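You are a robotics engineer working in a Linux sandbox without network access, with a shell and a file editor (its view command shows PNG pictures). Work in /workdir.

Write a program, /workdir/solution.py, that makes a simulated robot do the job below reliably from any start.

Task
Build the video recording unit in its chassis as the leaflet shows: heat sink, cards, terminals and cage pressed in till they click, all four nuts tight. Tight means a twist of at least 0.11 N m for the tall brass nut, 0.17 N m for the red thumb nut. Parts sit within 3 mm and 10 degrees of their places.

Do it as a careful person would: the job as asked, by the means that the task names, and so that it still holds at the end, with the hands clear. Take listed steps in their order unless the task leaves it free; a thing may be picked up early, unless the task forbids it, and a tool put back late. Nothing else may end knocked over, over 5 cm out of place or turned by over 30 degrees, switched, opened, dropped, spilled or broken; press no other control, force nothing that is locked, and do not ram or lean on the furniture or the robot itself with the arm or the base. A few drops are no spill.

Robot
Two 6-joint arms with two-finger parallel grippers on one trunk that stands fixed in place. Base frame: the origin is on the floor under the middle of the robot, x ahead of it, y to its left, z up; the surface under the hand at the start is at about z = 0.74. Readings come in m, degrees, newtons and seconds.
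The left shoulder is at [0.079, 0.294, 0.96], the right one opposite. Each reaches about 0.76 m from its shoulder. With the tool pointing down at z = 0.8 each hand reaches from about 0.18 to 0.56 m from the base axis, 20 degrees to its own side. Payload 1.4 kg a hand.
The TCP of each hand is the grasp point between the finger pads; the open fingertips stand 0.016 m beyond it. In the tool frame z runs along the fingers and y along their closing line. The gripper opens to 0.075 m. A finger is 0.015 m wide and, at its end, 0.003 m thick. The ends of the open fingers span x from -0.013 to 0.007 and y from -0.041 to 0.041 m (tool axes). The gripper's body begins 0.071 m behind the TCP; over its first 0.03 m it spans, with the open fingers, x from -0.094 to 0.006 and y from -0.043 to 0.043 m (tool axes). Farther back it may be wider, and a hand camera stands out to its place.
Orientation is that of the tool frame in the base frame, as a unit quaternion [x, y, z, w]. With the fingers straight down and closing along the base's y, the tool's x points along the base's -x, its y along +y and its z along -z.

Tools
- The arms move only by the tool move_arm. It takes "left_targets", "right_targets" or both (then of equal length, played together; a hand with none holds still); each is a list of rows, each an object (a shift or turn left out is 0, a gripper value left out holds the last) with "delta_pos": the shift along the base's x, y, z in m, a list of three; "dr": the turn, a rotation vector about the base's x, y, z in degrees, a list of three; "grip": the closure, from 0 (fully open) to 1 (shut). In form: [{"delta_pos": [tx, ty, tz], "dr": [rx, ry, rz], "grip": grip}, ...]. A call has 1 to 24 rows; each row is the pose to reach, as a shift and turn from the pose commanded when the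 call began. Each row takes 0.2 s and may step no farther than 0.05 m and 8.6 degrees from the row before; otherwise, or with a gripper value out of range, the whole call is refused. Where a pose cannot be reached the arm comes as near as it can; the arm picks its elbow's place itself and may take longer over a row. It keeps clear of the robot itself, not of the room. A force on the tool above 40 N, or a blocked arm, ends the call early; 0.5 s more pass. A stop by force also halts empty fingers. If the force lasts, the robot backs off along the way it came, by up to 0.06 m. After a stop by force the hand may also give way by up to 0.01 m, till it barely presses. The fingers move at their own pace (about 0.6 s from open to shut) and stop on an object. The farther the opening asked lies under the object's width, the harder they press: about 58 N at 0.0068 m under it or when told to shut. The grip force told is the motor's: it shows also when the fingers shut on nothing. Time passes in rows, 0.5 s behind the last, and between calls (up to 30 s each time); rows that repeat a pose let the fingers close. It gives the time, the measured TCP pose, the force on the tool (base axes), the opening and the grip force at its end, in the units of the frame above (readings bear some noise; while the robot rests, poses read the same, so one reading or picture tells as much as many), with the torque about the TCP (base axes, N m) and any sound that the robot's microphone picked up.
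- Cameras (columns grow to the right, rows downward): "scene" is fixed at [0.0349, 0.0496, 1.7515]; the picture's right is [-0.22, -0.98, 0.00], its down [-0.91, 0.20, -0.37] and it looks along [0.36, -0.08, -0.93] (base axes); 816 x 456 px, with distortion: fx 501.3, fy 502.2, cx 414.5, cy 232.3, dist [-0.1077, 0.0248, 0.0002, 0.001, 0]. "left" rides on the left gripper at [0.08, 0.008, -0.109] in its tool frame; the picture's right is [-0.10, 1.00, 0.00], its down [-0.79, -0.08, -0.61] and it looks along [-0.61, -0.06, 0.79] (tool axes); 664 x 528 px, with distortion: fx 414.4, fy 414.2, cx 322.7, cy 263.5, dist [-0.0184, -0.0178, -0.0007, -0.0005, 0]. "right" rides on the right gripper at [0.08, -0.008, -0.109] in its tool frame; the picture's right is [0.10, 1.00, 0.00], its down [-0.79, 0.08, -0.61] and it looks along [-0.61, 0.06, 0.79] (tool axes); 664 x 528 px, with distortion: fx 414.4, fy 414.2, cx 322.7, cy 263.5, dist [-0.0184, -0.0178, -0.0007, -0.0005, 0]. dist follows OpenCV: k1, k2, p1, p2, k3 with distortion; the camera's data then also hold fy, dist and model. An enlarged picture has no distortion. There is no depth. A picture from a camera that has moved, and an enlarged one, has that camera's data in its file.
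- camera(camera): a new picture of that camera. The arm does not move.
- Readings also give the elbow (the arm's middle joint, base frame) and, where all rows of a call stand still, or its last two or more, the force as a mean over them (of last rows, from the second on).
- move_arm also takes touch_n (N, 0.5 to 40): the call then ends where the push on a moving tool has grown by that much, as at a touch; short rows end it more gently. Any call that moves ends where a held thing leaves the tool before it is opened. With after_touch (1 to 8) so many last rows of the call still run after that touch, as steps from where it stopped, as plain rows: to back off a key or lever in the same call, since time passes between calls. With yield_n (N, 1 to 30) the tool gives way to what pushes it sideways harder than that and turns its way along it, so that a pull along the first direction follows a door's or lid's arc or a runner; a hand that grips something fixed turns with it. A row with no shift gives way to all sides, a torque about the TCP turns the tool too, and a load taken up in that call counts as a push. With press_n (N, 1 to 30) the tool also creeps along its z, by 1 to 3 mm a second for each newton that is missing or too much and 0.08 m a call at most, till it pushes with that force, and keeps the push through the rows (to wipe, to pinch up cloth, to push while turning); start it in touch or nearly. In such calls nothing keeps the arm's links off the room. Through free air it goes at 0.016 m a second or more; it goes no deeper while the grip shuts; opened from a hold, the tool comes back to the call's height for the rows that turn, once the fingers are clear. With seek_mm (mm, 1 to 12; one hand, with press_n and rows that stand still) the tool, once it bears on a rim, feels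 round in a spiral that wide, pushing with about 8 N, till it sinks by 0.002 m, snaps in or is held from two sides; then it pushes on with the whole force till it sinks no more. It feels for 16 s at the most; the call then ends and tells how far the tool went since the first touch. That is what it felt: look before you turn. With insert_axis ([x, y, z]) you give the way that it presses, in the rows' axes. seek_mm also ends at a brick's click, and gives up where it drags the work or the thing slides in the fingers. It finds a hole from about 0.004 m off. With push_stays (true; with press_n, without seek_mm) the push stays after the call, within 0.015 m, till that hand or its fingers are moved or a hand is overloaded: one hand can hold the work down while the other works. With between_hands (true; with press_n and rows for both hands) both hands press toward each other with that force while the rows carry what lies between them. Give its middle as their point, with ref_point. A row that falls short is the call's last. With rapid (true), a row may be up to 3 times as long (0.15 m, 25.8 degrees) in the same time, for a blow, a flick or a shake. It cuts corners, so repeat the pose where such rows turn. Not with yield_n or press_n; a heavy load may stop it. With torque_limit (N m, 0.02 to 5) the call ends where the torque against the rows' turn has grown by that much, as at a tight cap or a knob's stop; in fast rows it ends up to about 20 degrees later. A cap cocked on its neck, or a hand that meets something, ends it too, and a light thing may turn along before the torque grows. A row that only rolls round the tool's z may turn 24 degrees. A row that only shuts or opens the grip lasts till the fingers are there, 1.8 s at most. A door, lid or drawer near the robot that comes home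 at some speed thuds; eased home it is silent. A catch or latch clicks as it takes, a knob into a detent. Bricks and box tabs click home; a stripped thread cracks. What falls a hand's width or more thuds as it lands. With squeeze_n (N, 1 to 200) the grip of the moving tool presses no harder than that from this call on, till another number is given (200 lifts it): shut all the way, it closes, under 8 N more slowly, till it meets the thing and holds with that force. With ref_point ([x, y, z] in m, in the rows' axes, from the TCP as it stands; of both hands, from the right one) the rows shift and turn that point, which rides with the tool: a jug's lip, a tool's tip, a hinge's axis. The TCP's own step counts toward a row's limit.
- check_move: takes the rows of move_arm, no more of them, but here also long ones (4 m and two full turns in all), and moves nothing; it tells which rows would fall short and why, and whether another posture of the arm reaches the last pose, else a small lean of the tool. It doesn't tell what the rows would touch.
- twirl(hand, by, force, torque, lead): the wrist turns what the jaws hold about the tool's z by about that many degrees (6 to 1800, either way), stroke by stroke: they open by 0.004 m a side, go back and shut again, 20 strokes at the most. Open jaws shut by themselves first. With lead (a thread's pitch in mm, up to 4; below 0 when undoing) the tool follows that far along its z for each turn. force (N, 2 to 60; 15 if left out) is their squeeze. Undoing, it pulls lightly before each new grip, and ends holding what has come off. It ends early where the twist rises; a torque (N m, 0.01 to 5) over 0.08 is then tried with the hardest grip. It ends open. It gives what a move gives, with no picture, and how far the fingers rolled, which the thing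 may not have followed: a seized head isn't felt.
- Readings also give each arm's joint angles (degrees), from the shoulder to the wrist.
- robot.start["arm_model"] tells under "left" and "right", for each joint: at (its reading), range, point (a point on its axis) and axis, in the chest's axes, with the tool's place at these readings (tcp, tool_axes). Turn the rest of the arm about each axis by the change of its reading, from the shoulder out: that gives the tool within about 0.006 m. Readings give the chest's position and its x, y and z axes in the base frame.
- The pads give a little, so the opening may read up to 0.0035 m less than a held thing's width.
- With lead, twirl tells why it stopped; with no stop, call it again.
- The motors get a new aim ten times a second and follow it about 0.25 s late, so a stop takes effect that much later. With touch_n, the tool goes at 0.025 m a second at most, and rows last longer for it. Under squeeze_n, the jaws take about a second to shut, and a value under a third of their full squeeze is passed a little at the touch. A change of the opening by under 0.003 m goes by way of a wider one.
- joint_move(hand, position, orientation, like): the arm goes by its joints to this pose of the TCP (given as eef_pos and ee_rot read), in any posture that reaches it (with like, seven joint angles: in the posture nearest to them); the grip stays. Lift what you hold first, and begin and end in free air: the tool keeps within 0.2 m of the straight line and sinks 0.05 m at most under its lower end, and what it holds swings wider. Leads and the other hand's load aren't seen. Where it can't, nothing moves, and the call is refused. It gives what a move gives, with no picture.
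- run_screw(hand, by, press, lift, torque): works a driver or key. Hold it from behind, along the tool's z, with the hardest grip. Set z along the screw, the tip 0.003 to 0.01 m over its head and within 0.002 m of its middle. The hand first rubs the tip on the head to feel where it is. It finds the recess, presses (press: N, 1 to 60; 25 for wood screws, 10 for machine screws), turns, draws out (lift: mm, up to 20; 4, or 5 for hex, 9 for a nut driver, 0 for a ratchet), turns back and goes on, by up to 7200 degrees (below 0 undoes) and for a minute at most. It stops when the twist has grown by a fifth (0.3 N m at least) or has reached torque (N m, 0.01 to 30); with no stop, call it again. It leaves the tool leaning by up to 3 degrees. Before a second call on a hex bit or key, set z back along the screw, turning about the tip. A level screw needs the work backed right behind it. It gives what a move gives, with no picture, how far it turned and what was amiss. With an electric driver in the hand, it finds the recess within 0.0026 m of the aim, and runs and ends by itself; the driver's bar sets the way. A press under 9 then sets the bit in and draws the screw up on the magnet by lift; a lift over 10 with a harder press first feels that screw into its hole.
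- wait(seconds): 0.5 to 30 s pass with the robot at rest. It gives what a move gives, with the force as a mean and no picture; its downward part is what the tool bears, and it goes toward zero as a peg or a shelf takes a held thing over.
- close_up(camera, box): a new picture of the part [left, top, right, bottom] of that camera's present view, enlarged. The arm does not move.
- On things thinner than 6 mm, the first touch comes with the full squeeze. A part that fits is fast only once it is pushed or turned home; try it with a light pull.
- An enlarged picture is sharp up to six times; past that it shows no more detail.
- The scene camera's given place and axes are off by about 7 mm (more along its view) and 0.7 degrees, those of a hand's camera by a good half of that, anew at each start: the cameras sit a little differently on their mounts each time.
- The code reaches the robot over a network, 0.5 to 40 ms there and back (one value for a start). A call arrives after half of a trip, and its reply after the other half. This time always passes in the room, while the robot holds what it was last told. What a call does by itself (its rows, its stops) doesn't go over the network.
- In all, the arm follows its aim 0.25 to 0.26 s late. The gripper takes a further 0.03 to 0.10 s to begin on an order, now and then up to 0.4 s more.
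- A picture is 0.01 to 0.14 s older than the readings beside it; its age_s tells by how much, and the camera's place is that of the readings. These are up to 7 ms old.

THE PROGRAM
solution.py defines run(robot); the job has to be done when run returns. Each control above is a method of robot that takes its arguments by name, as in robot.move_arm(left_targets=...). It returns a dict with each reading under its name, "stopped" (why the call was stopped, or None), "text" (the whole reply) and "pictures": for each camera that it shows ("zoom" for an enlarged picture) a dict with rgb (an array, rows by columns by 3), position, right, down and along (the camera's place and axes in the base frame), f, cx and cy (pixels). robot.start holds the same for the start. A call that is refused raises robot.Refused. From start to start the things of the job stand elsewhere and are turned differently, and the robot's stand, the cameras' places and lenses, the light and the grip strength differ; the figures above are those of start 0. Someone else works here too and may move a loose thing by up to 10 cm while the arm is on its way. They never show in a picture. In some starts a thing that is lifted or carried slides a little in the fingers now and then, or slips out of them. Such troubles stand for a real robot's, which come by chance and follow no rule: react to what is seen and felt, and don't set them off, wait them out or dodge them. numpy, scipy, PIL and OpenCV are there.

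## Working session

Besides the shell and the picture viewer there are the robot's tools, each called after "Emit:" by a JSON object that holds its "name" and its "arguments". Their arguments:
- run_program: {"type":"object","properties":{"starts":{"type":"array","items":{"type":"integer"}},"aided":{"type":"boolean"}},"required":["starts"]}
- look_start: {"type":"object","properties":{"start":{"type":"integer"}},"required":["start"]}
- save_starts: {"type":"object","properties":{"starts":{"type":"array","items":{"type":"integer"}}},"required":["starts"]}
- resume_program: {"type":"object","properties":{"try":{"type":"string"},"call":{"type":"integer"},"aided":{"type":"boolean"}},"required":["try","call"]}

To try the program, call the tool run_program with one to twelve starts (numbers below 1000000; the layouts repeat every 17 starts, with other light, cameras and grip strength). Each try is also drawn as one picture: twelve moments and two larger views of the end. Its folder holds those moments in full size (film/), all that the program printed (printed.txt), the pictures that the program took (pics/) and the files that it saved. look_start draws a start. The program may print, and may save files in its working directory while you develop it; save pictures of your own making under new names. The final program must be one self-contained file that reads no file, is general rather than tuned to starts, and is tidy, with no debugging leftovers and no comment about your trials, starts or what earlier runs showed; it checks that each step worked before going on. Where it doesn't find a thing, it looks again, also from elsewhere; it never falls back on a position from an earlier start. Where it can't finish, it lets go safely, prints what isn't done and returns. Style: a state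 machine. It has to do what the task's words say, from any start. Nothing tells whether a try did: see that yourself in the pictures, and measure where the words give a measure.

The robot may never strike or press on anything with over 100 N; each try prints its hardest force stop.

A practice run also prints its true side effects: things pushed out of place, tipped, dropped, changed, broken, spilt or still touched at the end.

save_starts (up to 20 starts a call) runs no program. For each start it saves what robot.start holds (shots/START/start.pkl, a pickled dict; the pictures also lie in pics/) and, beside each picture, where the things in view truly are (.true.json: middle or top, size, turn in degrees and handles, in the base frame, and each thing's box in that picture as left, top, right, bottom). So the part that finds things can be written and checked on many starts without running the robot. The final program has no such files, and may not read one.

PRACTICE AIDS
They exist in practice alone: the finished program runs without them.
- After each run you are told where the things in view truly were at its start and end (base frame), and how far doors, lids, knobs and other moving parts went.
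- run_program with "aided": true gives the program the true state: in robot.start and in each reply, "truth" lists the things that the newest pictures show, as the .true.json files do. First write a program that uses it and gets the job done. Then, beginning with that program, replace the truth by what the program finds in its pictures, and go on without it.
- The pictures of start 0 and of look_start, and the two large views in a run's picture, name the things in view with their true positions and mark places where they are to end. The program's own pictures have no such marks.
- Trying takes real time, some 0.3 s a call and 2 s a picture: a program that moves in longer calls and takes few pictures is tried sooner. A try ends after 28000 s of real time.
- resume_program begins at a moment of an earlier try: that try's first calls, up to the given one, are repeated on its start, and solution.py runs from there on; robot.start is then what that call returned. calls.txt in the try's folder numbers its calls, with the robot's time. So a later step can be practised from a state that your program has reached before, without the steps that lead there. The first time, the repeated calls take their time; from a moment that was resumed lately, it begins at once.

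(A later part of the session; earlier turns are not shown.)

View /workdir/runs/002_start0/film.png

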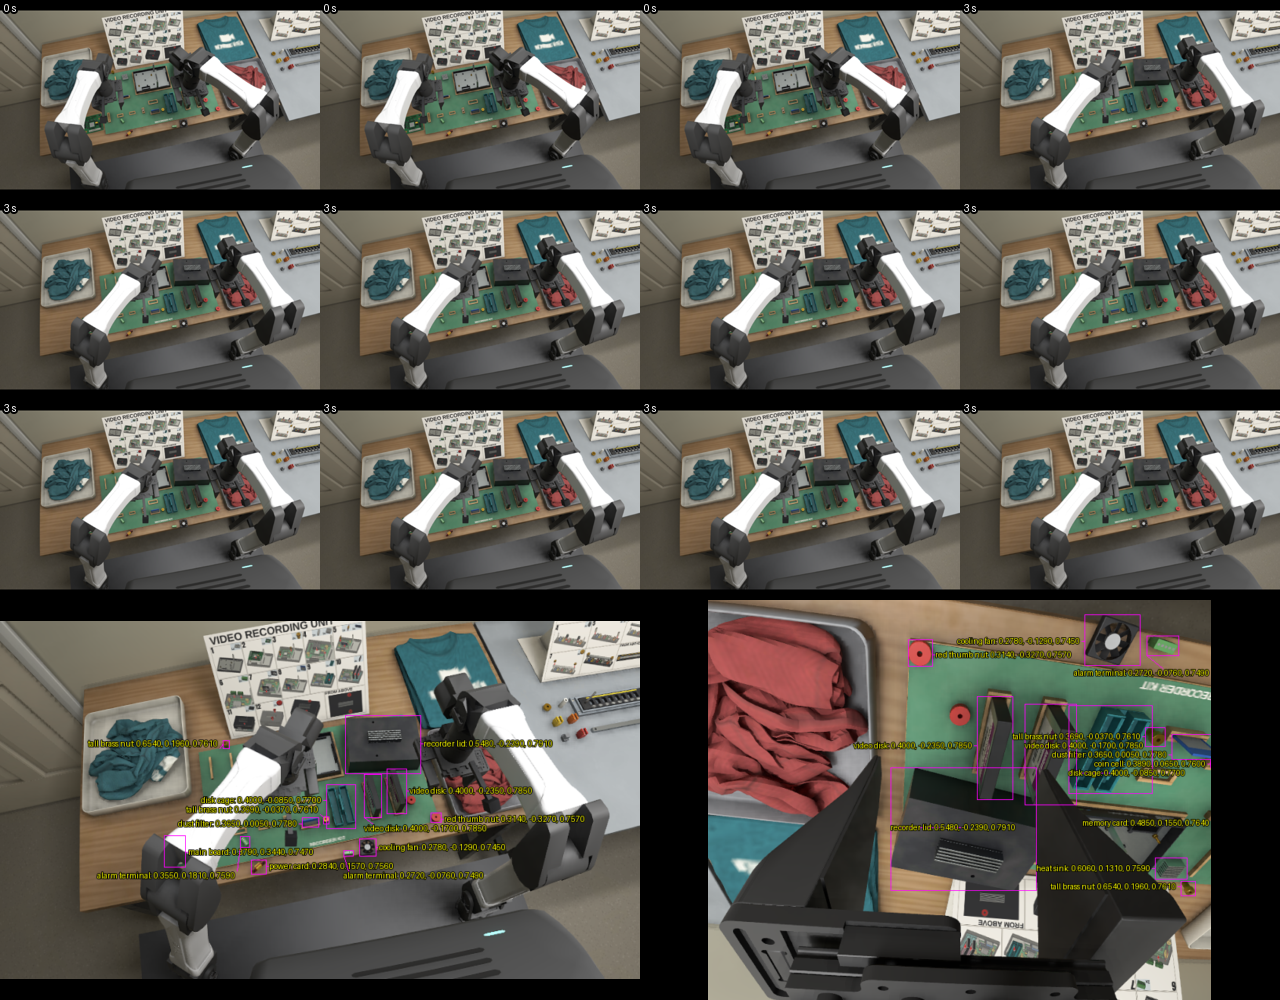

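View /workdir/tmp/sheet1.png

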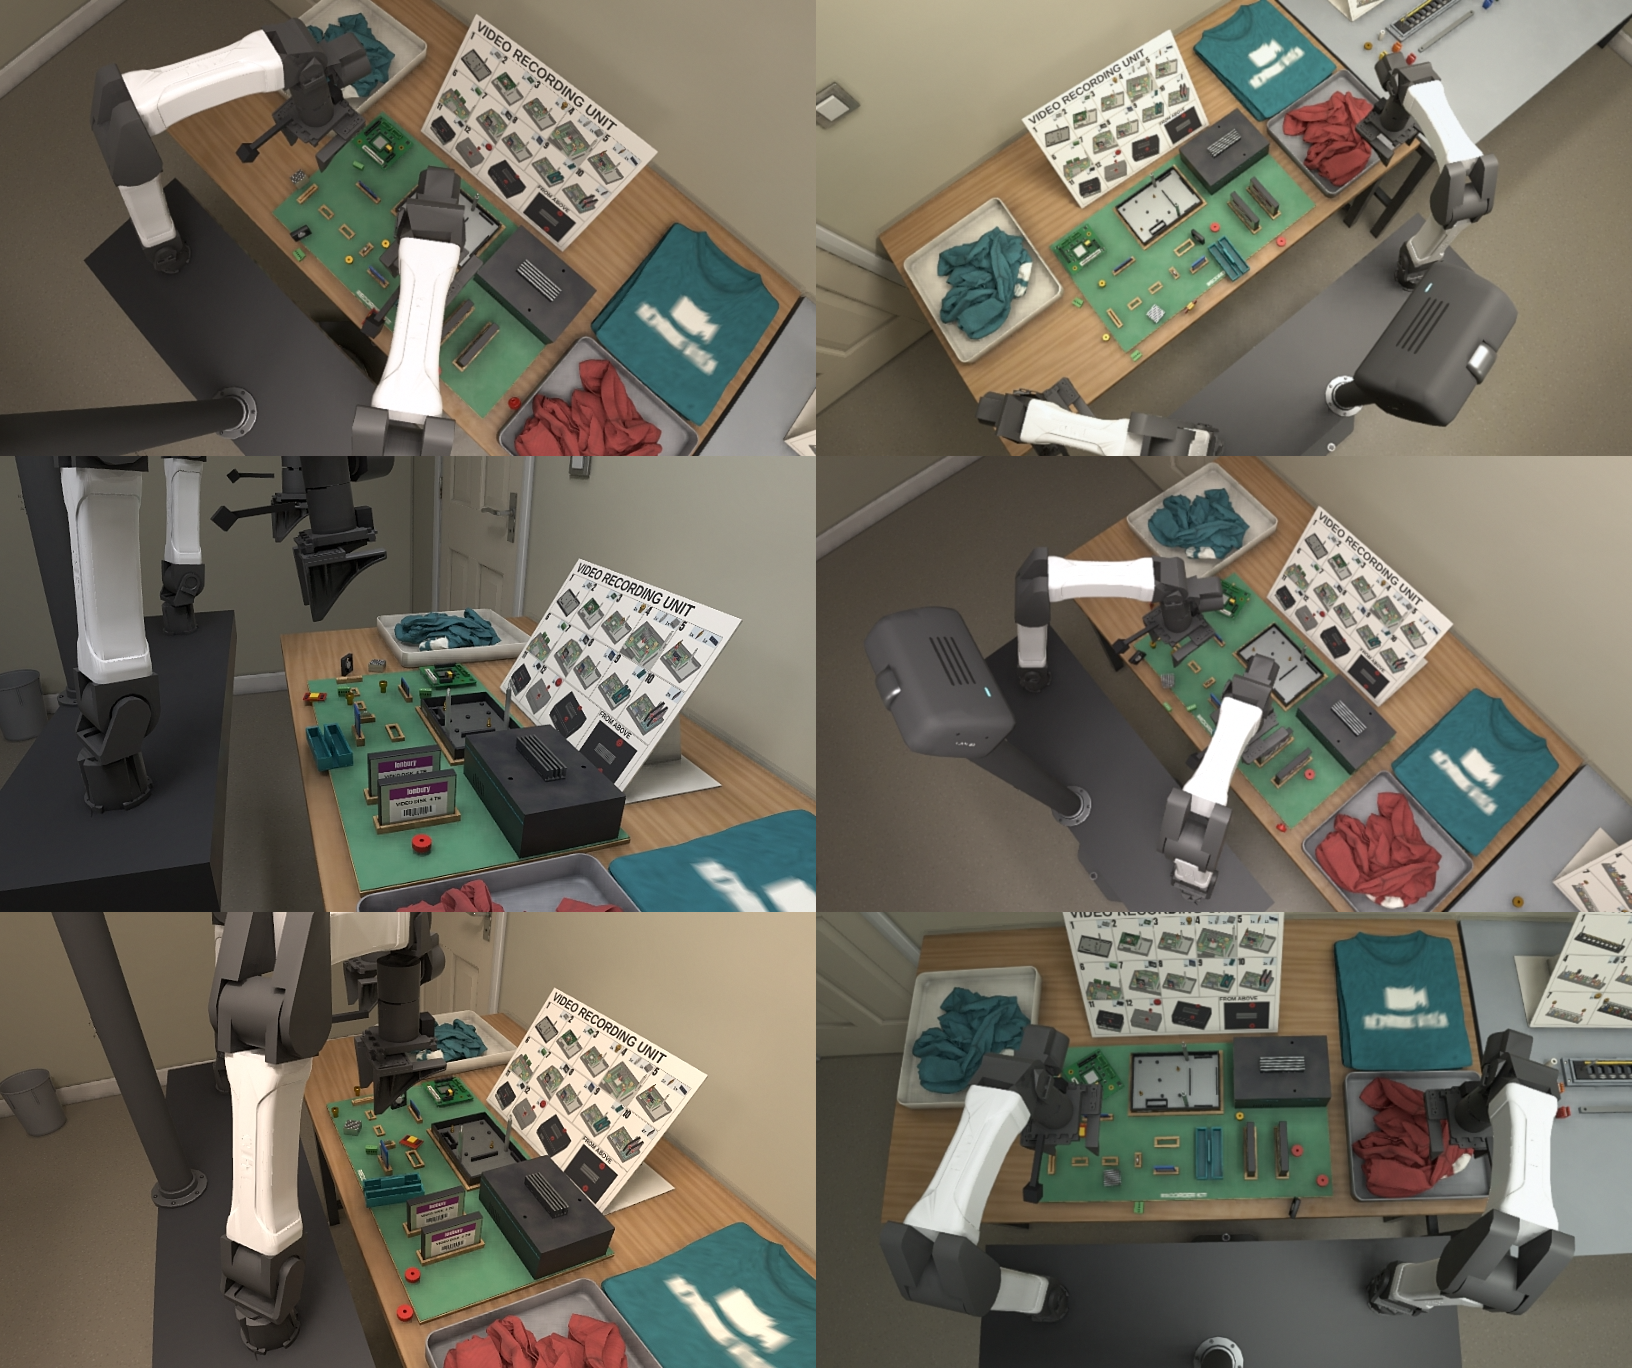

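View /workdir/tmp/sheet2.png

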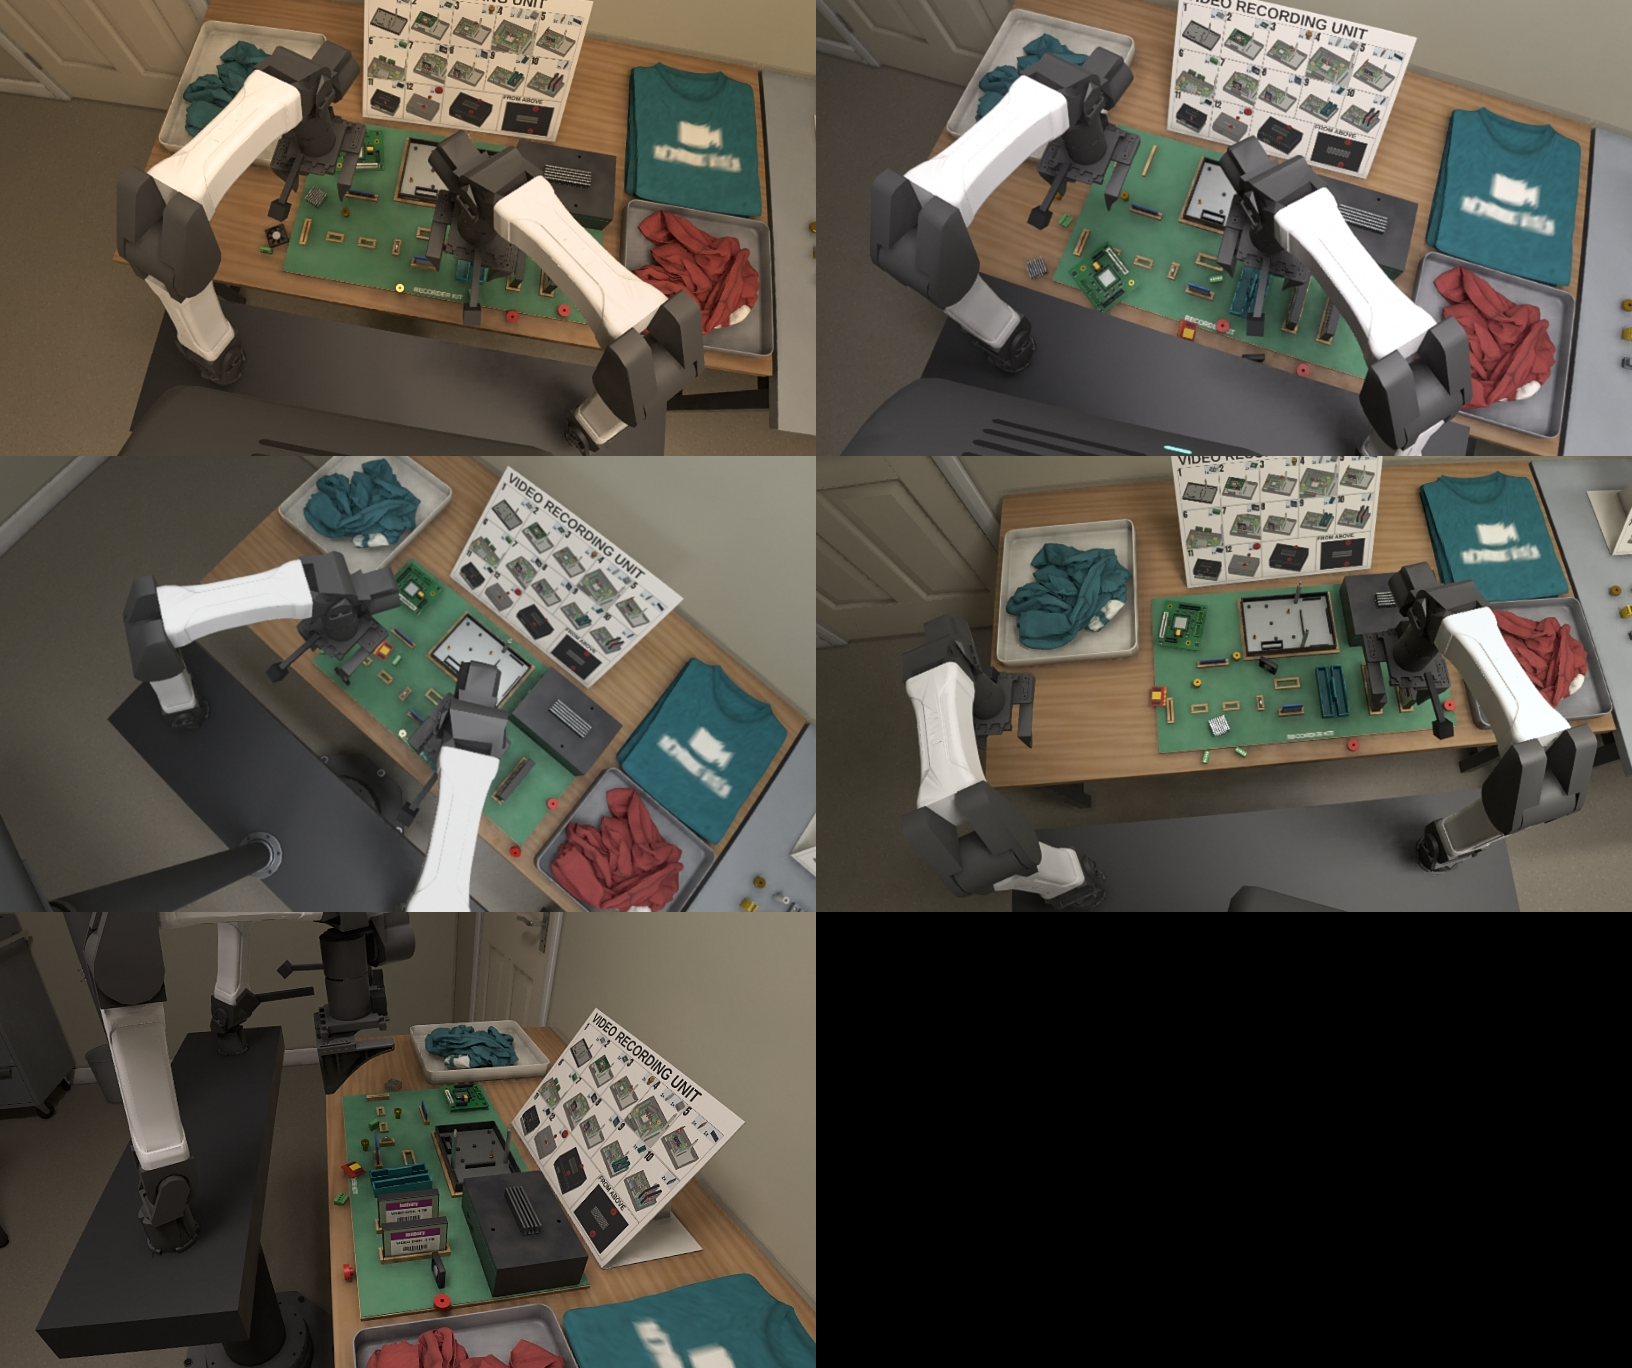

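```bash
cd /workdir; cat > tmp/tab.py <<'EOF'
import json, collections
T=collections.defaultdict(list)
for i in range(17):
    seen={}
    for c in ['scene','left','right']:
        for t in json.load(open(f'shots/{i}/pics/000_{c}.true.json'))['things']:
            seen[(t['name'],tuple(t['centre']))]=t
    for (n,c),t in seen.items(): T[n].append((i,t))
for n,l in T.items():
    print(n,l[0][1]['size'], set(k for _,t in l for k in t.keys()))
    print('  '+' | '.join(f"{i}: {t['centre'][0]:.3f},{t['centre'][1]:.3f},{t['centre'][2]:.3f} y{t['yaw']:.0f} t{t['tilt']}" for i,t in l))
EOF
python3 tmp/tab.py
python3 -c "
import pickle
for i in range(17):
    s=pickle.load(open(f'shots/{i}/start.pkl','rb'))
    print(i,s['left_eef_pos'],s['left_ee_rot'],s['right_eef_pos'],s['right_ee_rot'],s['chest position'],s['pictures']['scene']['position'],s['pictures']['scene']['f'],s['pictures']['left']['f'],s['pictures']['left']['rgb'].shape,s['pictures']['scene']['rgb'].shape)
"
```

```text
main board [0.108, 0.094, 0.015] {'size', 'yaw', 'name', 'tilt', 'foot_top_z', 'box', 'centre'}
  0: 0.379,0.344,0.747 y-88 t0 | 1: 0.642,0.267,0.765 y-90 t0 | 2: 0.636,0.110,0.765 y-22 t0 | 3: 0.492,0.317,0.765 y-90 t0 | 4: 0.563,0.079,0.765 y-180 t9 | 5: 0.566,0.188,0.765 y-13 t0 | 6: 0.542,0.217,0.765 y-90 t0 | 7: 0.642,0.267,0.765 y-90 t0 | 8: 0.592,0.167,0.765 y-90 t0 | 9: 0.577,0.227,0.765 y-70 t0 | 10: 0.542,0.267,0.765 y-90 t0 | 11: 0.525,0.268,0.764 y-146 t5 | 12: 0.534,0.183,0.765 y-76 t7 | 13: 0.238,0.235,0.760 y57 t4 | 14: 0.592,0.167,0.765 y-90 t0 | 15: 0.579,0.114,0.765 y167 t0 | 16: 0.592,0.167,0.765 y-90 t0
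coin cell [0.003, 0.02, 0.02] {'size', 'yaw', 'name', 'tilt', 'foot_top_z', 'box', 'centre'}
  0: 0.389,0.065,0.760 y-90 t3 | 1: 0.439,0.115,0.760 y-90 t3 | 2: 0.439,-0.035,0.760 y-90 t3 | 3: 0.289,0.165,0.760 y-90 t3 | 4: 0.389,-0.035,0.760 y-90 t3 | 5: 0.389,0.015,0.760 y-90 t3 | 6: 0.339,0.065,0.760 y-90 t3 | 7: 0.439,0.115,0.760 y-90 t3 | 8: 0.389,0.015,0.760 y-90 t3 | 9: 0.389,0.065,0.760 y-90 t3 | 10: 0.339,0.115,0.760 y-90 t3 | 11: 0.339,0.165,0.760 y-90 t3 | 12: 0.340,0.065,0.760 y-90 t3 | 13: 0.289,0.115,0.760 y-90 t3 | 14: 0.389,0.015,0.760 y-90 t3 | 15: 0.390,-0.035,0.760 y-90 t3 | 16: 0.389,0.015,0.760 y-90 t3
cooling fan [0.04, 0.01, 0.04] {'size', 'yaw', 'name', 'tilt', 'foot_top_z', 'box', 'centre'}
  0: 0.278,-0.129,0.745 y84 t90 | 1: 0.377,0.276,0.770 y167 t0 | 2: 0.334,-0.329,0.765 y158 t17 | 3: 0.246,0.309,0.770 y-88 t0 | 4: 0.455,0.144,0.770 y-2 t0 | 5: 0.354,0.247,0.760 y24 t0 | 6: 0.268,0.188,0.770 y-16 t0 | 7: 0.475,0.012,0.770 y-170 t0 | 8: 0.397,0.274,0.760 y54 t0 | 9: 0.291,0.235,0.766 y1 t23 | 10: 0.413,0.254,0.770 y-170 t0 | 11: 0.233,-0.156,0.765 y160 t16 | 12: 0.325,0.309,0.745 y31 t90 | 13: 0.180,-0.072,0.760 y109 t0 | 14: 0.325,0.145,0.770 y-97 t0 | 15: 0.465,-0.059,0.770 y-128 t0 | 16: 0.427,-0.339,0.770 y96 t0
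dust filter [0.04, 0.003, 0.056] {'size', 'yaw', 'name', 'tilt', 'foot_top_z', 'box', 'centre'}
  0: 0.365,0.005,0.778 y-90 t0 | 1: 0.415,0.055,0.778 y-90 t0 | 2: 0.415,-0.095,0.778 y-90 t0 | 3: 0.265,0.105,0.778 y-90 t0 | 4: 0.365,-0.095,0.778 y-90 t0 | 5: 0.365,-0.045,0.778 y-90 t0 | 6: 0.315,0.005,0.778 y-90 t0 | 7: 0.415,0.055,0.778 y-90 t0 | 8: 0.365,-0.045,0.778 y-90 t0 | 9: 0.365,0.005,0.778 y-90 t0 | 10: 0.315,0.055,0.778 y-90 t0 | 11: 0.315,0.105,0.778 y-90 t0 | 12: 0.315,0.005,0.778 y-90 t0 | 13: 0.265,0.055,0.778 y-90 t0 | 14: 0.365,-0.045,0.778 y-90 t0 | 15: 0.365,-0.095,0.778 y-90 t0 | 16: 0.365,-0.045,0.778 y-90 t0
video disk [0.015, 0.1, 0.07] {'size', 'yaw', 'name', 'tilt', 'foot_top_z', 'box', 'centre'}
  0: 0.400,-0.170,0.785 y-90 t0 | 0: 0.400,-0.235,0.785 y-90 t0 | 1: 0.450,-0.120,0.785 y-90 t0 | 1: 0.450,-0.185,0.785 y-90 t0 | 2: 0.450,-0.270,0.785 y-90 t0 | 2: 0.450,-0.335,0.785 y-90 t0 | 3: 0.300,-0.070,0.785 y-90 t0 | 3: 0.300,-0.135,0.785 y-90 t0 | 4: 0.400,-0.270,0.785 y-90 t0 | 4: 0.400,-0.335,0.785 y-90 t0 | 5: 0.400,-0.220,0.785 y-90 t0 | 5: 0.400,-0.285,0.785 y-90 t0 | 6: 0.350,-0.170,0.785 y-90 t0 | 6: 0.350,-0.235,0.785 y-90 t0 | 7: 0.450,-0.120,0.785 y-90 t0 | 7: 0.450,-0.185,0.785 y-90 t0 | 8: 0.400,-0.220,0.785 y-90 t0 | 8: 0.400,-0.285,0.785 y-90 t0 | 9: 0.400,-0.170,0.785 y-90 t0 | 9: 0.400,-0.235,0.785 y-90 t0 | 10: 0.350,-0.120,0.785 y-90 t0 | 10: 0.350,-0.185,0.785 y-90 t0 | 11: 0.350,-0.070,0.785 y-90 t0 | 11: 0.350,-0.135,0.785 y-90 t0 | 12: 0.350,-0.170,0.785 y-90 t0 | 12: 0.350,-0.235,0.785 y-90 t0 | 13: 0.300,-0.120,0.785 y-90 t0 | 13: 0.300,-0.185,0.785 y-90 t0 | 14: 0.400,-0.220,0.785 y-90 t0 | 14: 0.400,-0.285,0.785 y-90 t0 | 15: 0.400,-0.270,0.785 y-90 t0 | 15: 0.400,-0.335,0.785 y-90 t0 | 16: 0.400,-0.220,0.785 y-90 t0 |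 16: 0.400,-0.285,0.785 y-90 t0
recorder lid [0.197, 0.137, 0.083] {'size', 'yaw', 'name', 'tilt', 'foot_top_z', 'box', 'centre'}
  0: 0.548,-0.239,0.791 y81 t0 | 1: 0.610,-0.181,0.791 y89 t0 | 2: 0.618,-0.338,0.791 y-90 t0 | 3: 0.468,-0.138,0.791 y-90 t0 | 4: 0.568,-0.338,0.791 y-90 t0 | 5: 0.568,-0.288,0.791 y-90 t0 | 6: 0.518,-0.238,0.791 y-90 t0 | 7: 0.618,-0.188,0.791 y-90 t0 | 8: 0.568,-0.288,0.791 y-90 t0 | 9: 0.568,-0.238,0.791 y-90 t0 | 10: 0.518,-0.188,0.791 y-90 t0 | 11: 0.518,-0.138,0.791 y-90 t0 | 12: 0.518,-0.238,0.791 y-90 t0 | 13: 0.468,-0.188,0.791 y-90 t0 | 14: 0.568,-0.288,0.791 y-90 t0 | 15: 0.568,-0.338,0.791 y-90 t0 | 16: 0.568,-0.288,0.791 y-90 t0
tall brass nut [0.016, 0.016, 0.022] {'size', 'yaw', 'name', 'tilt', 'foot_top_z', 'box', 'centre'}
  0: 0.654,0.196,0.761 y33 t0 | 0: 0.369,-0.037,0.761 y-177 t0 | 1: 0.518,0.045,0.761 y176 t0 | 1: 0.669,0.182,0.761 y-133 t0 | 2: 0.740,0.107,0.751 y-59 t0 | 2: 0.478,-0.086,0.761 y90 t0 | 3: 0.240,0.199,0.761 y-166 t0 | 3: 0.244,0.419,0.751 y-77 t180 | 4: 0.309,-0.111,0.761 y106 t0 | 4: 0.366,-0.234,0.761 y95 t0 | 5: 0.479,0.241,0.751 y0 t0 | 5: 0.312,0.082,0.761 y-37 t0 | 6: 0.299,0.073,0.761 y-145 t0 | 6: 0.376,0.042,0.761 y-106 t0 | 7: 0.528,0.274,0.761 y63 t0 | 7: 0.414,0.344,0.751 y59 t0 | 8: 0.374,0.092,0.761 y-154 t0 | 8: 0.447,0.132,0.761 y-70 t0 | 9: 0.369,0.182,0.761 y-24 t0 | 9: 0.344,0.239,0.761 y151 t0 | 10: 0.340,0.354,0.751 y-68 t0 | 10: 0.265,0.267,0.761 y151 t0 | 11: 0.410,0.414,0.751 y-120 t0 | 11: 0.427,-0.050,0.761 y-2 t0 | 12: 0.258,0.043,0.761 y94 t0 | 12: 0.391,0.178,0.761 y-155 t0 | 13: 0.401,0.253,0.761 y90 t0 | 13: 0.367,0.385,0.751 y-138 t0 | 14: 0.495,0.210,0.761 y141 t0 | 14: 0.319,-0.041,0.761 y-10 t0 | 15: 0.493,0.004,0.761 y-84 t0 | 15: 0.441,0.090,0.761 y30 t0 | 16: 0.426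,0.112,0.761 y-86 t0 | 16: 0.345,0.004,0.761 y69 t0
heat sink [0.032, 0.032, 0.019] {'size', 'yaw', 'name', 'tilt', 'foot_top_z', 'box', 'centre'}
  0: 0.606,0.131,0.759 y-176 t0 | 1: 0.604,0.168,0.759 y-80 t0 | 2: 0.510,0.189,0.757 y-45 t21 | 3: 0.238,0.253,0.759 y35 t0 | 4: 0.443,0.247,0.749 y45 t0 | 5: 0.298,0.036,0.757 y128 t23 | 6: 0.352,0.289,0.756 y83 t27 | 7: 0.384,0.213,0.759 y-167 t0 | 8: 0.465,0.275,0.749 y62 t0 | 9: 0.313,0.135,0.759 y147 t0 | 10: 0.287,0.197,0.759 y58 t0 | 11: 0.302,0.218,0.759 y-175 t0 | 12: 0.414,0.245,0.759 y-113 t0 | 13: 0.218,0.365,0.749 y-48 t0 | 14: 0.430,0.286,0.749 y171 t0 | 15: 0.348,0.053,0.759 y107 t0 | 16: 0.434,0.261,0.749 y140 t0
memory card [0.054, 0.004, 0.028] {'size', 'yaw', 'name', 'tilt', 'foot_top_z', 'box', 'centre'}
  0: 0.485,0.155,0.764 y-90 t0 | 1: 0.535,0.205,0.764 y-90 t0 | 2: 0.535,0.055,0.764 y-90 t0 | 3: 0.385,0.255,0.764 y-90 t0 | 4: 0.485,0.055,0.764 y-90 t0 | 5: 0.485,0.105,0.764 y-90 t0 | 6: 0.435,0.155,0.764 y-90 t0 | 7: 0.535,0.205,0.764 y-90 t0 | 8: 0.485,0.105,0.764 y-90 t0 | 9: 0.485,0.155,0.764 y-90 t0 | 10: 0.435,0.205,0.764 y-90 t0 | 11: 0.435,0.255,0.764 y-90 t0 | 12: 0.435,0.155,0.764 y-90 t0 | 13: 0.385,0.205,0.764 y-90 t0 | 14: 0.485,0.105,0.764 y-90 t0 | 15: 0.485,0.055,0.764 y-90 t0 | 16: 0.485,0.105,0.764 y-90 t0
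power card [0.01, 0.042, 0.032] {'size', 'yaw', 'name', 'tilt', 'foot_top_z', 'box', 'centre'}
  0: 0.284,0.157,0.756 y30 t1 | 1: 0.361,0.189,0.755 y-23 t90 | 2: 0.414,0.198,0.747 y-109 t90 | 3: 0.310,0.394,0.750 y-112 t75 | 4: 0.291,-0.065,0.756 y-18 t1 | 5: 0.441,0.223,0.755 y76 t90 | 6: 0.245,-0.049,0.748 y5 t90 | 7: 0.346,0.135,0.756 y-170 t0 | 8: 0.312,0.134,0.755 y-59 t90 | 9: 0.426,0.346,0.756 y119 t1 | 10: 0.391,0.110,0.755 y40 t90 | 11: 0.408,0.290,0.755 y177 t90 | 12: 0.359,-0.014,0.766 y-23 t9 | 13: 0.190,0.056,0.748 y0 t89 | 14: 0.434,0.121,0.755 y-85 t90 | 15: 0.423,0.173,0.755 y-95 t90 | 16: 0.316,-0.062,0.755 y30 t90
alarm terminal [0.024, 0.01, 0.019] {'size', 'yaw', 'name', 'tilt', 'foot_top_z', 'box', 'centre'}
  0: 0.355,0.181,0.759 y29 t0 | 0: 0.272,-0.076,0.749 y-96 t0 | 1: 0.486,0.325,0.759 y62 t0 | 1: 0.338,0.331,0.752 y-158 t90 | 2: 0.337,0.017,0.749 y120 t0 | 2: 0.442,-0.078,0.759 y163 t0 | 3: 0.321,0.331,0.759 y95 t0 | 3: 0.329,0.195,0.759 y149 t0 | 4: 0.345,0.199,0.749 y-7 t0 | 4: 0.324,0.021,0.759 y45 t0 | 5: 0.434,0.295,0.749 y-174 t0 | 5: 0.410,-0.055,0.760 y-75 t4 | 6: 0.463,0.214,0.759 y105 t0 | 6: 0.235,0.165,0.745 y-95 t90 | 7: 0.335,0.313,0.745 y-87 t90 | 7: 0.534,0.351,0.745 y22 t90 | 8: 0.520,0.083,0.759 y162 t0 | 8: 0.369,0.132,0.759 y168 t0 | 9: 0.270,0.083,0.749 y-90 t0 | 9: 0.313,0.039,0.759 y-17 t0 | 10: 0.429,0.358,0.745 y-178 t90 | 10: 0.303,0.106,0.759 y155 t0 | 11: 0.434,0.403,0.745 y0 t90 | 11: 0.242,0.164,0.745 y177 t90 | 12: 0.291,0.321,0.749 y-90 t180 | 12: 0.269,-0.094,0.759 y-160 t0 | 13: 0.324,0.351,0.745 y-12 t90 | 13: 0.297,0.034,0.759 y117 t0 | 14: 0.344,0.225,0.759 y-149 t0 | 14: 0.434,0.080,0.759 y-176 t0 | 15: 0.292,0.014,0.749 y52 t0 | 15: 0.288,0.084,0.749 y-21 t0 | 16: 0.370,0.077,0.759 y40 t0 | 16: 0.289,-0.133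,0.745 y61 t90
disk cage [0.054, 0.108, 0.04] {'size', 'yaw', 'name', 'tilt', 'foot_top_z', 'box', 'centre'}
  0: 0.400,-0.085,0.770 y-90 t0 | 1: 0.357,-0.001,0.770 y-178 t0 | 2: 0.346,-0.120,0.768 y11 t15 | 3: 0.300,0.015,0.770 y-90 t0 | 4: 0.400,-0.185,0.770 y-90 t0 | 5: 0.400,-0.135,0.770 y-90 t0 | 6: 0.350,-0.085,0.770 y-90 t0 | 7: 0.383,-0.015,0.770 y-92 t0 | 8: 0.312,-0.075,0.770 y5 t0 | 9: 0.351,-0.088,0.770 y16 t0 | 10: 0.306,-0.022,0.770 y81 t0 | 11: 0.350,0.015,0.770 y-90 t0 | 12: 0.350,-0.085,0.770 y-90 t0 | 13: 0.300,-0.035,0.770 y-90 t0 | 14: 0.361,-0.141,0.770 y67 t0 | 15: 0.400,-0.185,0.770 y-90 t0 | 16: 0.401,-0.114,0.770 y-86 t0
red thumb nut [0.024, 0.024, 0.014] {'size', 'yaw', 'name', 'tilt', 'foot_top_z', 'box', 'centre'}
  0: 0.314,-0.327,0.757 y113 t0 | 1: 0.328,-0.108,0.747 y143 t0 | 2: 0.408,-0.222,0.757 y-37 t0 | 3: 0.206,-0.008,0.757 y-171 t0 | 4: 0.325,-0.394,0.757 y66 t0 | 5: 0.420,-0.323,0.757 y-15 t0 | 6: 0.322,-0.363,0.754 y146 t130 | 7: 0.336,-0.151,0.747 y-171 t0 | 8: 0.391,-0.339,0.757 y19 t0 | 9: 0.424,-0.272,0.757 y83 t0 | 10: 0.272,-0.215,0.757 y-12 t0 | 11: 0.352,-0.168,0.757 y-90 t0 | 12: 0.247,-0.176,0.749 y45 t23 | 13: 0.187,-0.164,0.747 y-80 t0 | 14: 0.292,-0.387,0.749 y-16 t39 | 15: 0.348,-0.426,0.757 y129 t0 | 16: 0.293,-0.307,0.752 y-87 t90
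0 [0.348, 0.1867, 0.97] [0.0, 1.0, -0.003, 0.0] [0.303, -0.1391, 0.9999] [-0.002, 1.0, -0.001, -0.004] [0.0, 0.0001, 0.96] [0.0349 0.0496 1.7515] 501.3 414.4 (528, 664, 3) (456, 816, 3)
1 [0.3472, 0.1893, 0.9702] [0.001, 1.0, 0.002, 0.002] [0.2658, -0.0636, 0.9699] [-0.002, 1.0, 0.0, 0.001] [-0.0001, 0.0002, 0.9599] [0.1848 0.4122 2.028 ] 568.5 414.4 (528, 664, 3) (456, 816, 3)
2 [0.3167, 0.1143, 0.9698] [-0.001, 1.0, -0.001, 0.005] [0.3005, -0.1457, 0.97] [0.001, 1.0, 0.003, -0.001] [0.0, -0.0001, 0.9599] [ 0.2442 -0.8485  1.3639] 524.4 414.4 (528, 664, 3) (456, 816, 3)
3 [0.3037, 0.2541, 1.0112] [-0.001, 1.0, 0.002, 0.002] [0.2713, 0.0082, 0.9701] [-0.003, 1.0, -0.008, -0.003] [-0.0, -0.0, 0.9601] [ 0.1002 -0.0715  1.7631] 568.5 414.4 (528, 664, 3) (456, 816, 3)
4 [0.2644, 0.0653, 0.9712] [0.0, 1.0, -0.004, -0.003] [0.2846, -0.1742, 1.0218] [-0.001, 1.0, 0.003, -0.001] [0.0001, 0.0001, 0.96] [-0.0445 -0.6962  1.4013] 524.3 414.4 (528, 664, 3) (456, 816, 3)
5 [0.2657, 0.0638, 0.9712] [0.002, 1.0, -0.004, 0.001] [0.2961, -0.1556, 1.0027] [0.001, 1.0, 0.003, -0.001] [-0.0, -0.0001, 0.96] [ 0.1722 -0.7377  1.4601] 522.0 414.4 (528, 664, 3) (456, 816, 3)
6 [0.365, 0.2114, 0.9702] [-0.001, 1.0, 0.002, 0.001] [0.3211, -0.0934, 0.9697] [-0.001, 1.0, -0.002, -0.001] [0.0001, -0.0001, 0.9599] [ 0.2212 -0.197   1.7521] 482.5 414.4 (528, 664, 3) (456, 816, 3)
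7 [0.2314, 0.4947, 0.9696] [0.0, 1.0, 0.004, -0.004] [0.2858, -0.4277, 0.9972] [0.001, 1.0, -0.008, 0.0] [-0.0, -0.0, 0.9599] [0.0612 0.2404 2.145 ] 568.5 414.4 (528, 664, 3) (456, 816, 3)
8 [0.2723, 0.4505, 1.0249] [-0.001, 1.0, 0.009, 0.004] [0.2974, -0.1492, 1.0153] [-0.001, 1.0, -0.003, -0.006] [0.0001, 0.0001, 0.96] [ 0.229  -0.8455  1.201 ] 552.5 414.4 (528, 664, 3) (456, 816, 3)
9 [0.316, 0.1124, 0.9698] [-0.001, 1.0, 0.002, 0.001] [0.2954, -0.1518, 0.9704] [0.0, 1.0, -0.003, -0.008] [0.0001, -0.0, 0.9601] [ 0.0872 -0.379   2.0943] 568.5 414.4 (528, 664, 3) (456, 816, 3)
10 [0.3316, 0.2624, 1.0109] [0.0, 1.0, 0.002, 0.001] [0.2681, -0.0528, 1.0018] [-0.002, 1.0, -0.001, 0.001] [-0.0001, -0.0002, 0.9599] [ 0.1082 -0.6608  1.3834] 486.7 414.4 (528, 664, 3) (456, 816, 3)
11 [0.3143, 0.2382, 0.9696] [0.0, 1.0, 0.001, -0.003] [0.2954, -0.4091, 0.9665] [0.001, 1.0, -0.008, -0.002] [-0.0, 0.0, 0.9598] [ 0.1243 -0.0333  1.7968] 512.3 414.4 (528, 664, 3) (456, 816, 3)
12 [0.3491, 0.1882, 0.9696] [0.0, 1.0, 0.005, 0.002] [0.2631, -0.0694, 0.9698] [-0.001, 1.0, -0.006, -0.004] [0.0001, -0.0001, 0.9601] [ 0.0514 -0.0206  1.7536] 529.1 414.4 (528, 664, 3) (456, 816, 3)
13 [0.3082, 0.2482, 0.9696] [-0.001, 1.0, 0.003, -0.001] [0.2681, -0.0478, 0.97] [-0.002, 1.0, 0.002, -0.002] [-0.0002, -0.0, 0.9599] [ 0.052  -0.0549  1.7733] 568.5 414.4 (528, 664, 3) (456, 816, 3)
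14 [0.313, 0.1196, 0.9702] [0.0, 1.0, 0.0, 0.002] [0.2996, -0.1465, 1.0085] [-0.001, 1.0, 0.003, -0.002] [-0.0002, -0.0001, 0.96] [ 0.2392 -0.1469  1.7866] 475.2 414.4 (528, 664, 3) (456, 816, 3)
15 [0.2946, 0.407, 0.969] [-0.001, 1.0, 0.006, -0.003] [0.3091, -0.2453, 0.9703] [-0.001, 1.0, 0.003, 0.001] [-0.0, -0.0, 0.96] [0.0637 0.0545 1.8288] 546.4 414.4 (528, 664, 3) (456, 816, 3)
16 [0.3134, 0.1182, 0.9698] [-0.001, 1.0, 0.003, 0.001] [0.293, -0.1599, 1.0176] [0.0, 1.0, 0.001, -0.003] [-0.0001, -0.0001, 0.9599] [ 0.3154 -0.7976  1.3562] 485.7 414.4 (528, 664, 3) (456, 816, 3)
```

View /workdir/runs/002_start0/pics/001_zoom.png

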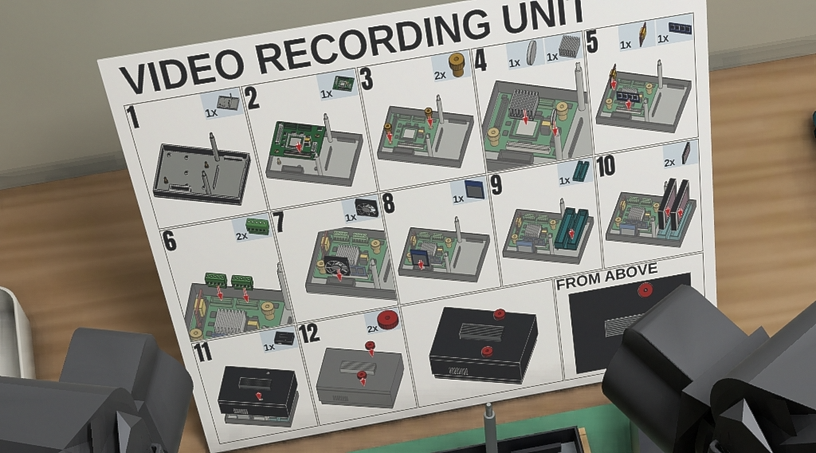

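```bash
cd /workdir; cat > solution.py <<'EOF'
import numpy as np, pickle, os, time
from scipy.spatial.transform import Rotation as Rot
from PIL import Image
DOWN=Rot.from_quat([0,1,0,0])
class Arm:
    def __init__(s,robot,side):
        s.r=robot; s.side=side
        s.p=np.array(robot.start[side+'_eef_pos']); s.R=Rot.from_quat(robot.start[side+'_ee_rot'])
    def go(s,p,R,**kw):
        p=np.array(p); d=p-s.p; rv=(R*s.R.inv()).as_rotvec(degrees=True)
        n=int(max(1,np.ceil(np.linalg.norm(d)/0.04),np.ceil(np.linalg.norm(rv)/8)))
        rows=[{'delta_pos':list(d*i/n),'dr':list(rv*i/n)} for i in range(1,n+1)]
        t=time.time()
        r=s.r.move_arm(**{s.side+'_targets':rows},**kw)
        s.p=p; s.R=R
        print(s.side,'go',n,p,r[s.side+'_eef_pos'],r[s.side+'_ee_rot'],r['stopped'],r['t'],time.time()-t)
        return r
def run(robot):
    print(os.getcwd(), os.listdir('.'), os.cpu_count())
    L=Arm(robot,'left'); R=Arm(robot,'right')
    R.go([0.3,-0.35,1.0],DOWN)
    L.go([0.42,0.03,0.98],Rot.from_euler('y',-25,degrees=True)*DOWN)
    t=time.time()
    r=robot.camera(camera='left'); print(time.time()-t)
    for b in ([0,0,332,264],[332,0,664,264],[166,100,498,364]):
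        t=time.time()
        r=robot.close_up(camera='left',box=b); print(time.time()-t, r['text'])
    L.go([0.3,0.35,1.0],DOWN)
    robot.camera(camera='scene')
    for y in (0,45,90):
        for x in (260,330,400):
            robot.close_up(camera='scene',box=[x,y,x+100,y+60])
    robot.close_up(camera='scene',box=[330,135,445,220])
EOF
```

```text
(no output)
```

Emit:
{"name": "run_program", "arguments": {"starts": [0]}}

```text
start 0: the program ran to its end; ended at 7 s after 18 calls; force stops 0; side effects: none; picture: runs/003_start0/film.png
truly, at the start (base frame, m): main board middle [0.379, 0.344, 0.747], turned -88.0 degrees; coin cell middle [0.389, 0.065, 0.76], turned -90.0 degrees; cooling fan middle [0.278, -0.129, 0.745], turned 84.0 degrees; dust filter middle [0.365, 0.005, 0.778], turned -90.0 degrees; video disk middle [0.4, -0.17, 0.785], turned -90.0 degrees; video disk middle [0.4, -0.235, 0.785], turned -90.0 degrees; recorder lid middle [0.548, -0.239, 0.791], turned 81.0 degrees; tall brass nut middle [0.654, 0.196, 0.761], turned 33.0 degrees; tall brass nut middle [0.369, -0.037, 0.761], turned -177.0 degrees; heat sink middle [0.606, 0.131, 0.759], turned -176.0 degrees; memory card middle [0.485, 0.155, 0.764], turned -90.0 degrees; power card middle [0.284, 0.157, 0.756], turned 30.0 degrees; alarm terminal middle [0.355, 0.181, 0.759], turned 29.0 degrees; alarm terminal middle [0.272, -0.076, 0.749], turned -96.0 degrees; disk cage middle [0.4, -0.085, 0.77], turned -90.0 degrees; red thumb nut middle [0.314, -0.327, 0.757], turned 113.0 degrees
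truly, at the end (base frame, m): main board middle [0.379, 0.344, 0.747], turned -88.0 degrees; cooling fan middle [0.278, -0.129, 0.745], turned 84.0 degrees; dust filter middle [0.365, 0.005, 0.778], turned -90.0 degrees; video disk middle [0.4, -0.17, 0.785], turned -90.0 degrees; video disk middle [0.4, -0.235, 0.785], turned -90.0 degrees; recorder lid middle [0.548, -0.239, 0.791], turned 81.0 degrees; tall brass nut middle [0.654, 0.196, 0.761], turned 33.0 degrees; tall brass nut middle [0.369, -0.037, 0.761], turned -177.0 degrees; heat sink middle [0.606, 0.131, 0.759], turned -176.0 degrees; memory card middle [0.485, 0.155, 0.764], turned -90.0 degrees; power card middle [0.284, 0.157, 0.756], turned 30.0 degrees; alarm terminal middle [0.355, 0.181, 0.759], turned 29.0 degrees; alarm terminal middle [0.272, -0.076, 0.749], turned -96.0 degrees; disk cage middle [0.4, -0.085, 0.77], turned -90.0 degrees; red thumb nut middle [0.314, -0.327, 0.757], turned 113.0 degrees; red thumb nut middle [0.376, -0.276, 0.757], turned 113.0 degrees
/workdir/runs/003_start0 ['.link', 'solution.py', 'printed.txt', 'pics'] 2
right go 6 [ 0.3  -0.35  1.  ] [0.3001, -0.348, 0.9993] [0.002, 1.0, -0.004, 0.001] None 2.0 1.2607624530792236
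left go 5 [0.42 0.03 0.98] [0.4188, 0.035, 0.9807] [-0.001, 0.977, 0.0, 0.214] None 3.5 0.9913198947906494
1.8004956245422363
1.0023622512817383 1.90 times; it has an f, cx and cy of its own
0.9229083061218262 1.89 times; it has an f, cx and cy of its own
0.9084463119506836 1.97 times; it has an f, cx and cy of its own
left go 9 [0.3  0.35 1.  ] [0.2973, 0.3503, 1.0004] [-0.003, 1.0, 0.002, -0.001] None 6.1 2.4573540687561035
```

```bash
cd /workdir; ls runs/003_start0/pics; python3 -c "
from PIL import Image
import glob
fs=sorted(glob.glob('runs/003_start0/pics/*zoom.png'))
print([Image.open(f).size for f in fs])
W=Image.new('RGB',(816*2,456*3))
for j,f in enumerate(fs[3:9]): W.paste(Image.open(f),((j%2)*816,(j//2)*456))
W.save('tmp/a.png')
W=Image.new('RGB',(816*2,456*2))
for j,f in enumerate(fs[9:]): W.paste(Image.open(f),((j%2)*816,(j//2)*456))
W.save('tmp/b.png')
"
```

```text
000_left.json
000_left.png
000_right.json
000_right.png
000_scene.json
000_scene.png
003_left.json
003_left.png
004_zoom.json
004_zoom.png
005_zoom.json
005_zoom.png
006_zoom.json
006_zoom.png
009_scene.json
009_scene.png
010_zoom.json
010_zoom.png
011_zoom.json
011_zoom.png
012_zoom.json
012_zoom.png
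013_zoom.json
013_zoom.png
014_zoom.json
014_zoom.png
015_zoom.json
015_zoom.png
016_zoom.json
016_zoom.png
017_zoom.json
017_zoom.png
018_zoom.json
018_zoom.png
019_zoom.json
019_zoom.png
[(664, 524), (664, 524), (664, 524), (816, 453), (816, 453), (816, 453), (816, 453), (816, 453), (816, 453), (816, 453), (816, 453), (816, 453), (816, 453)]
```

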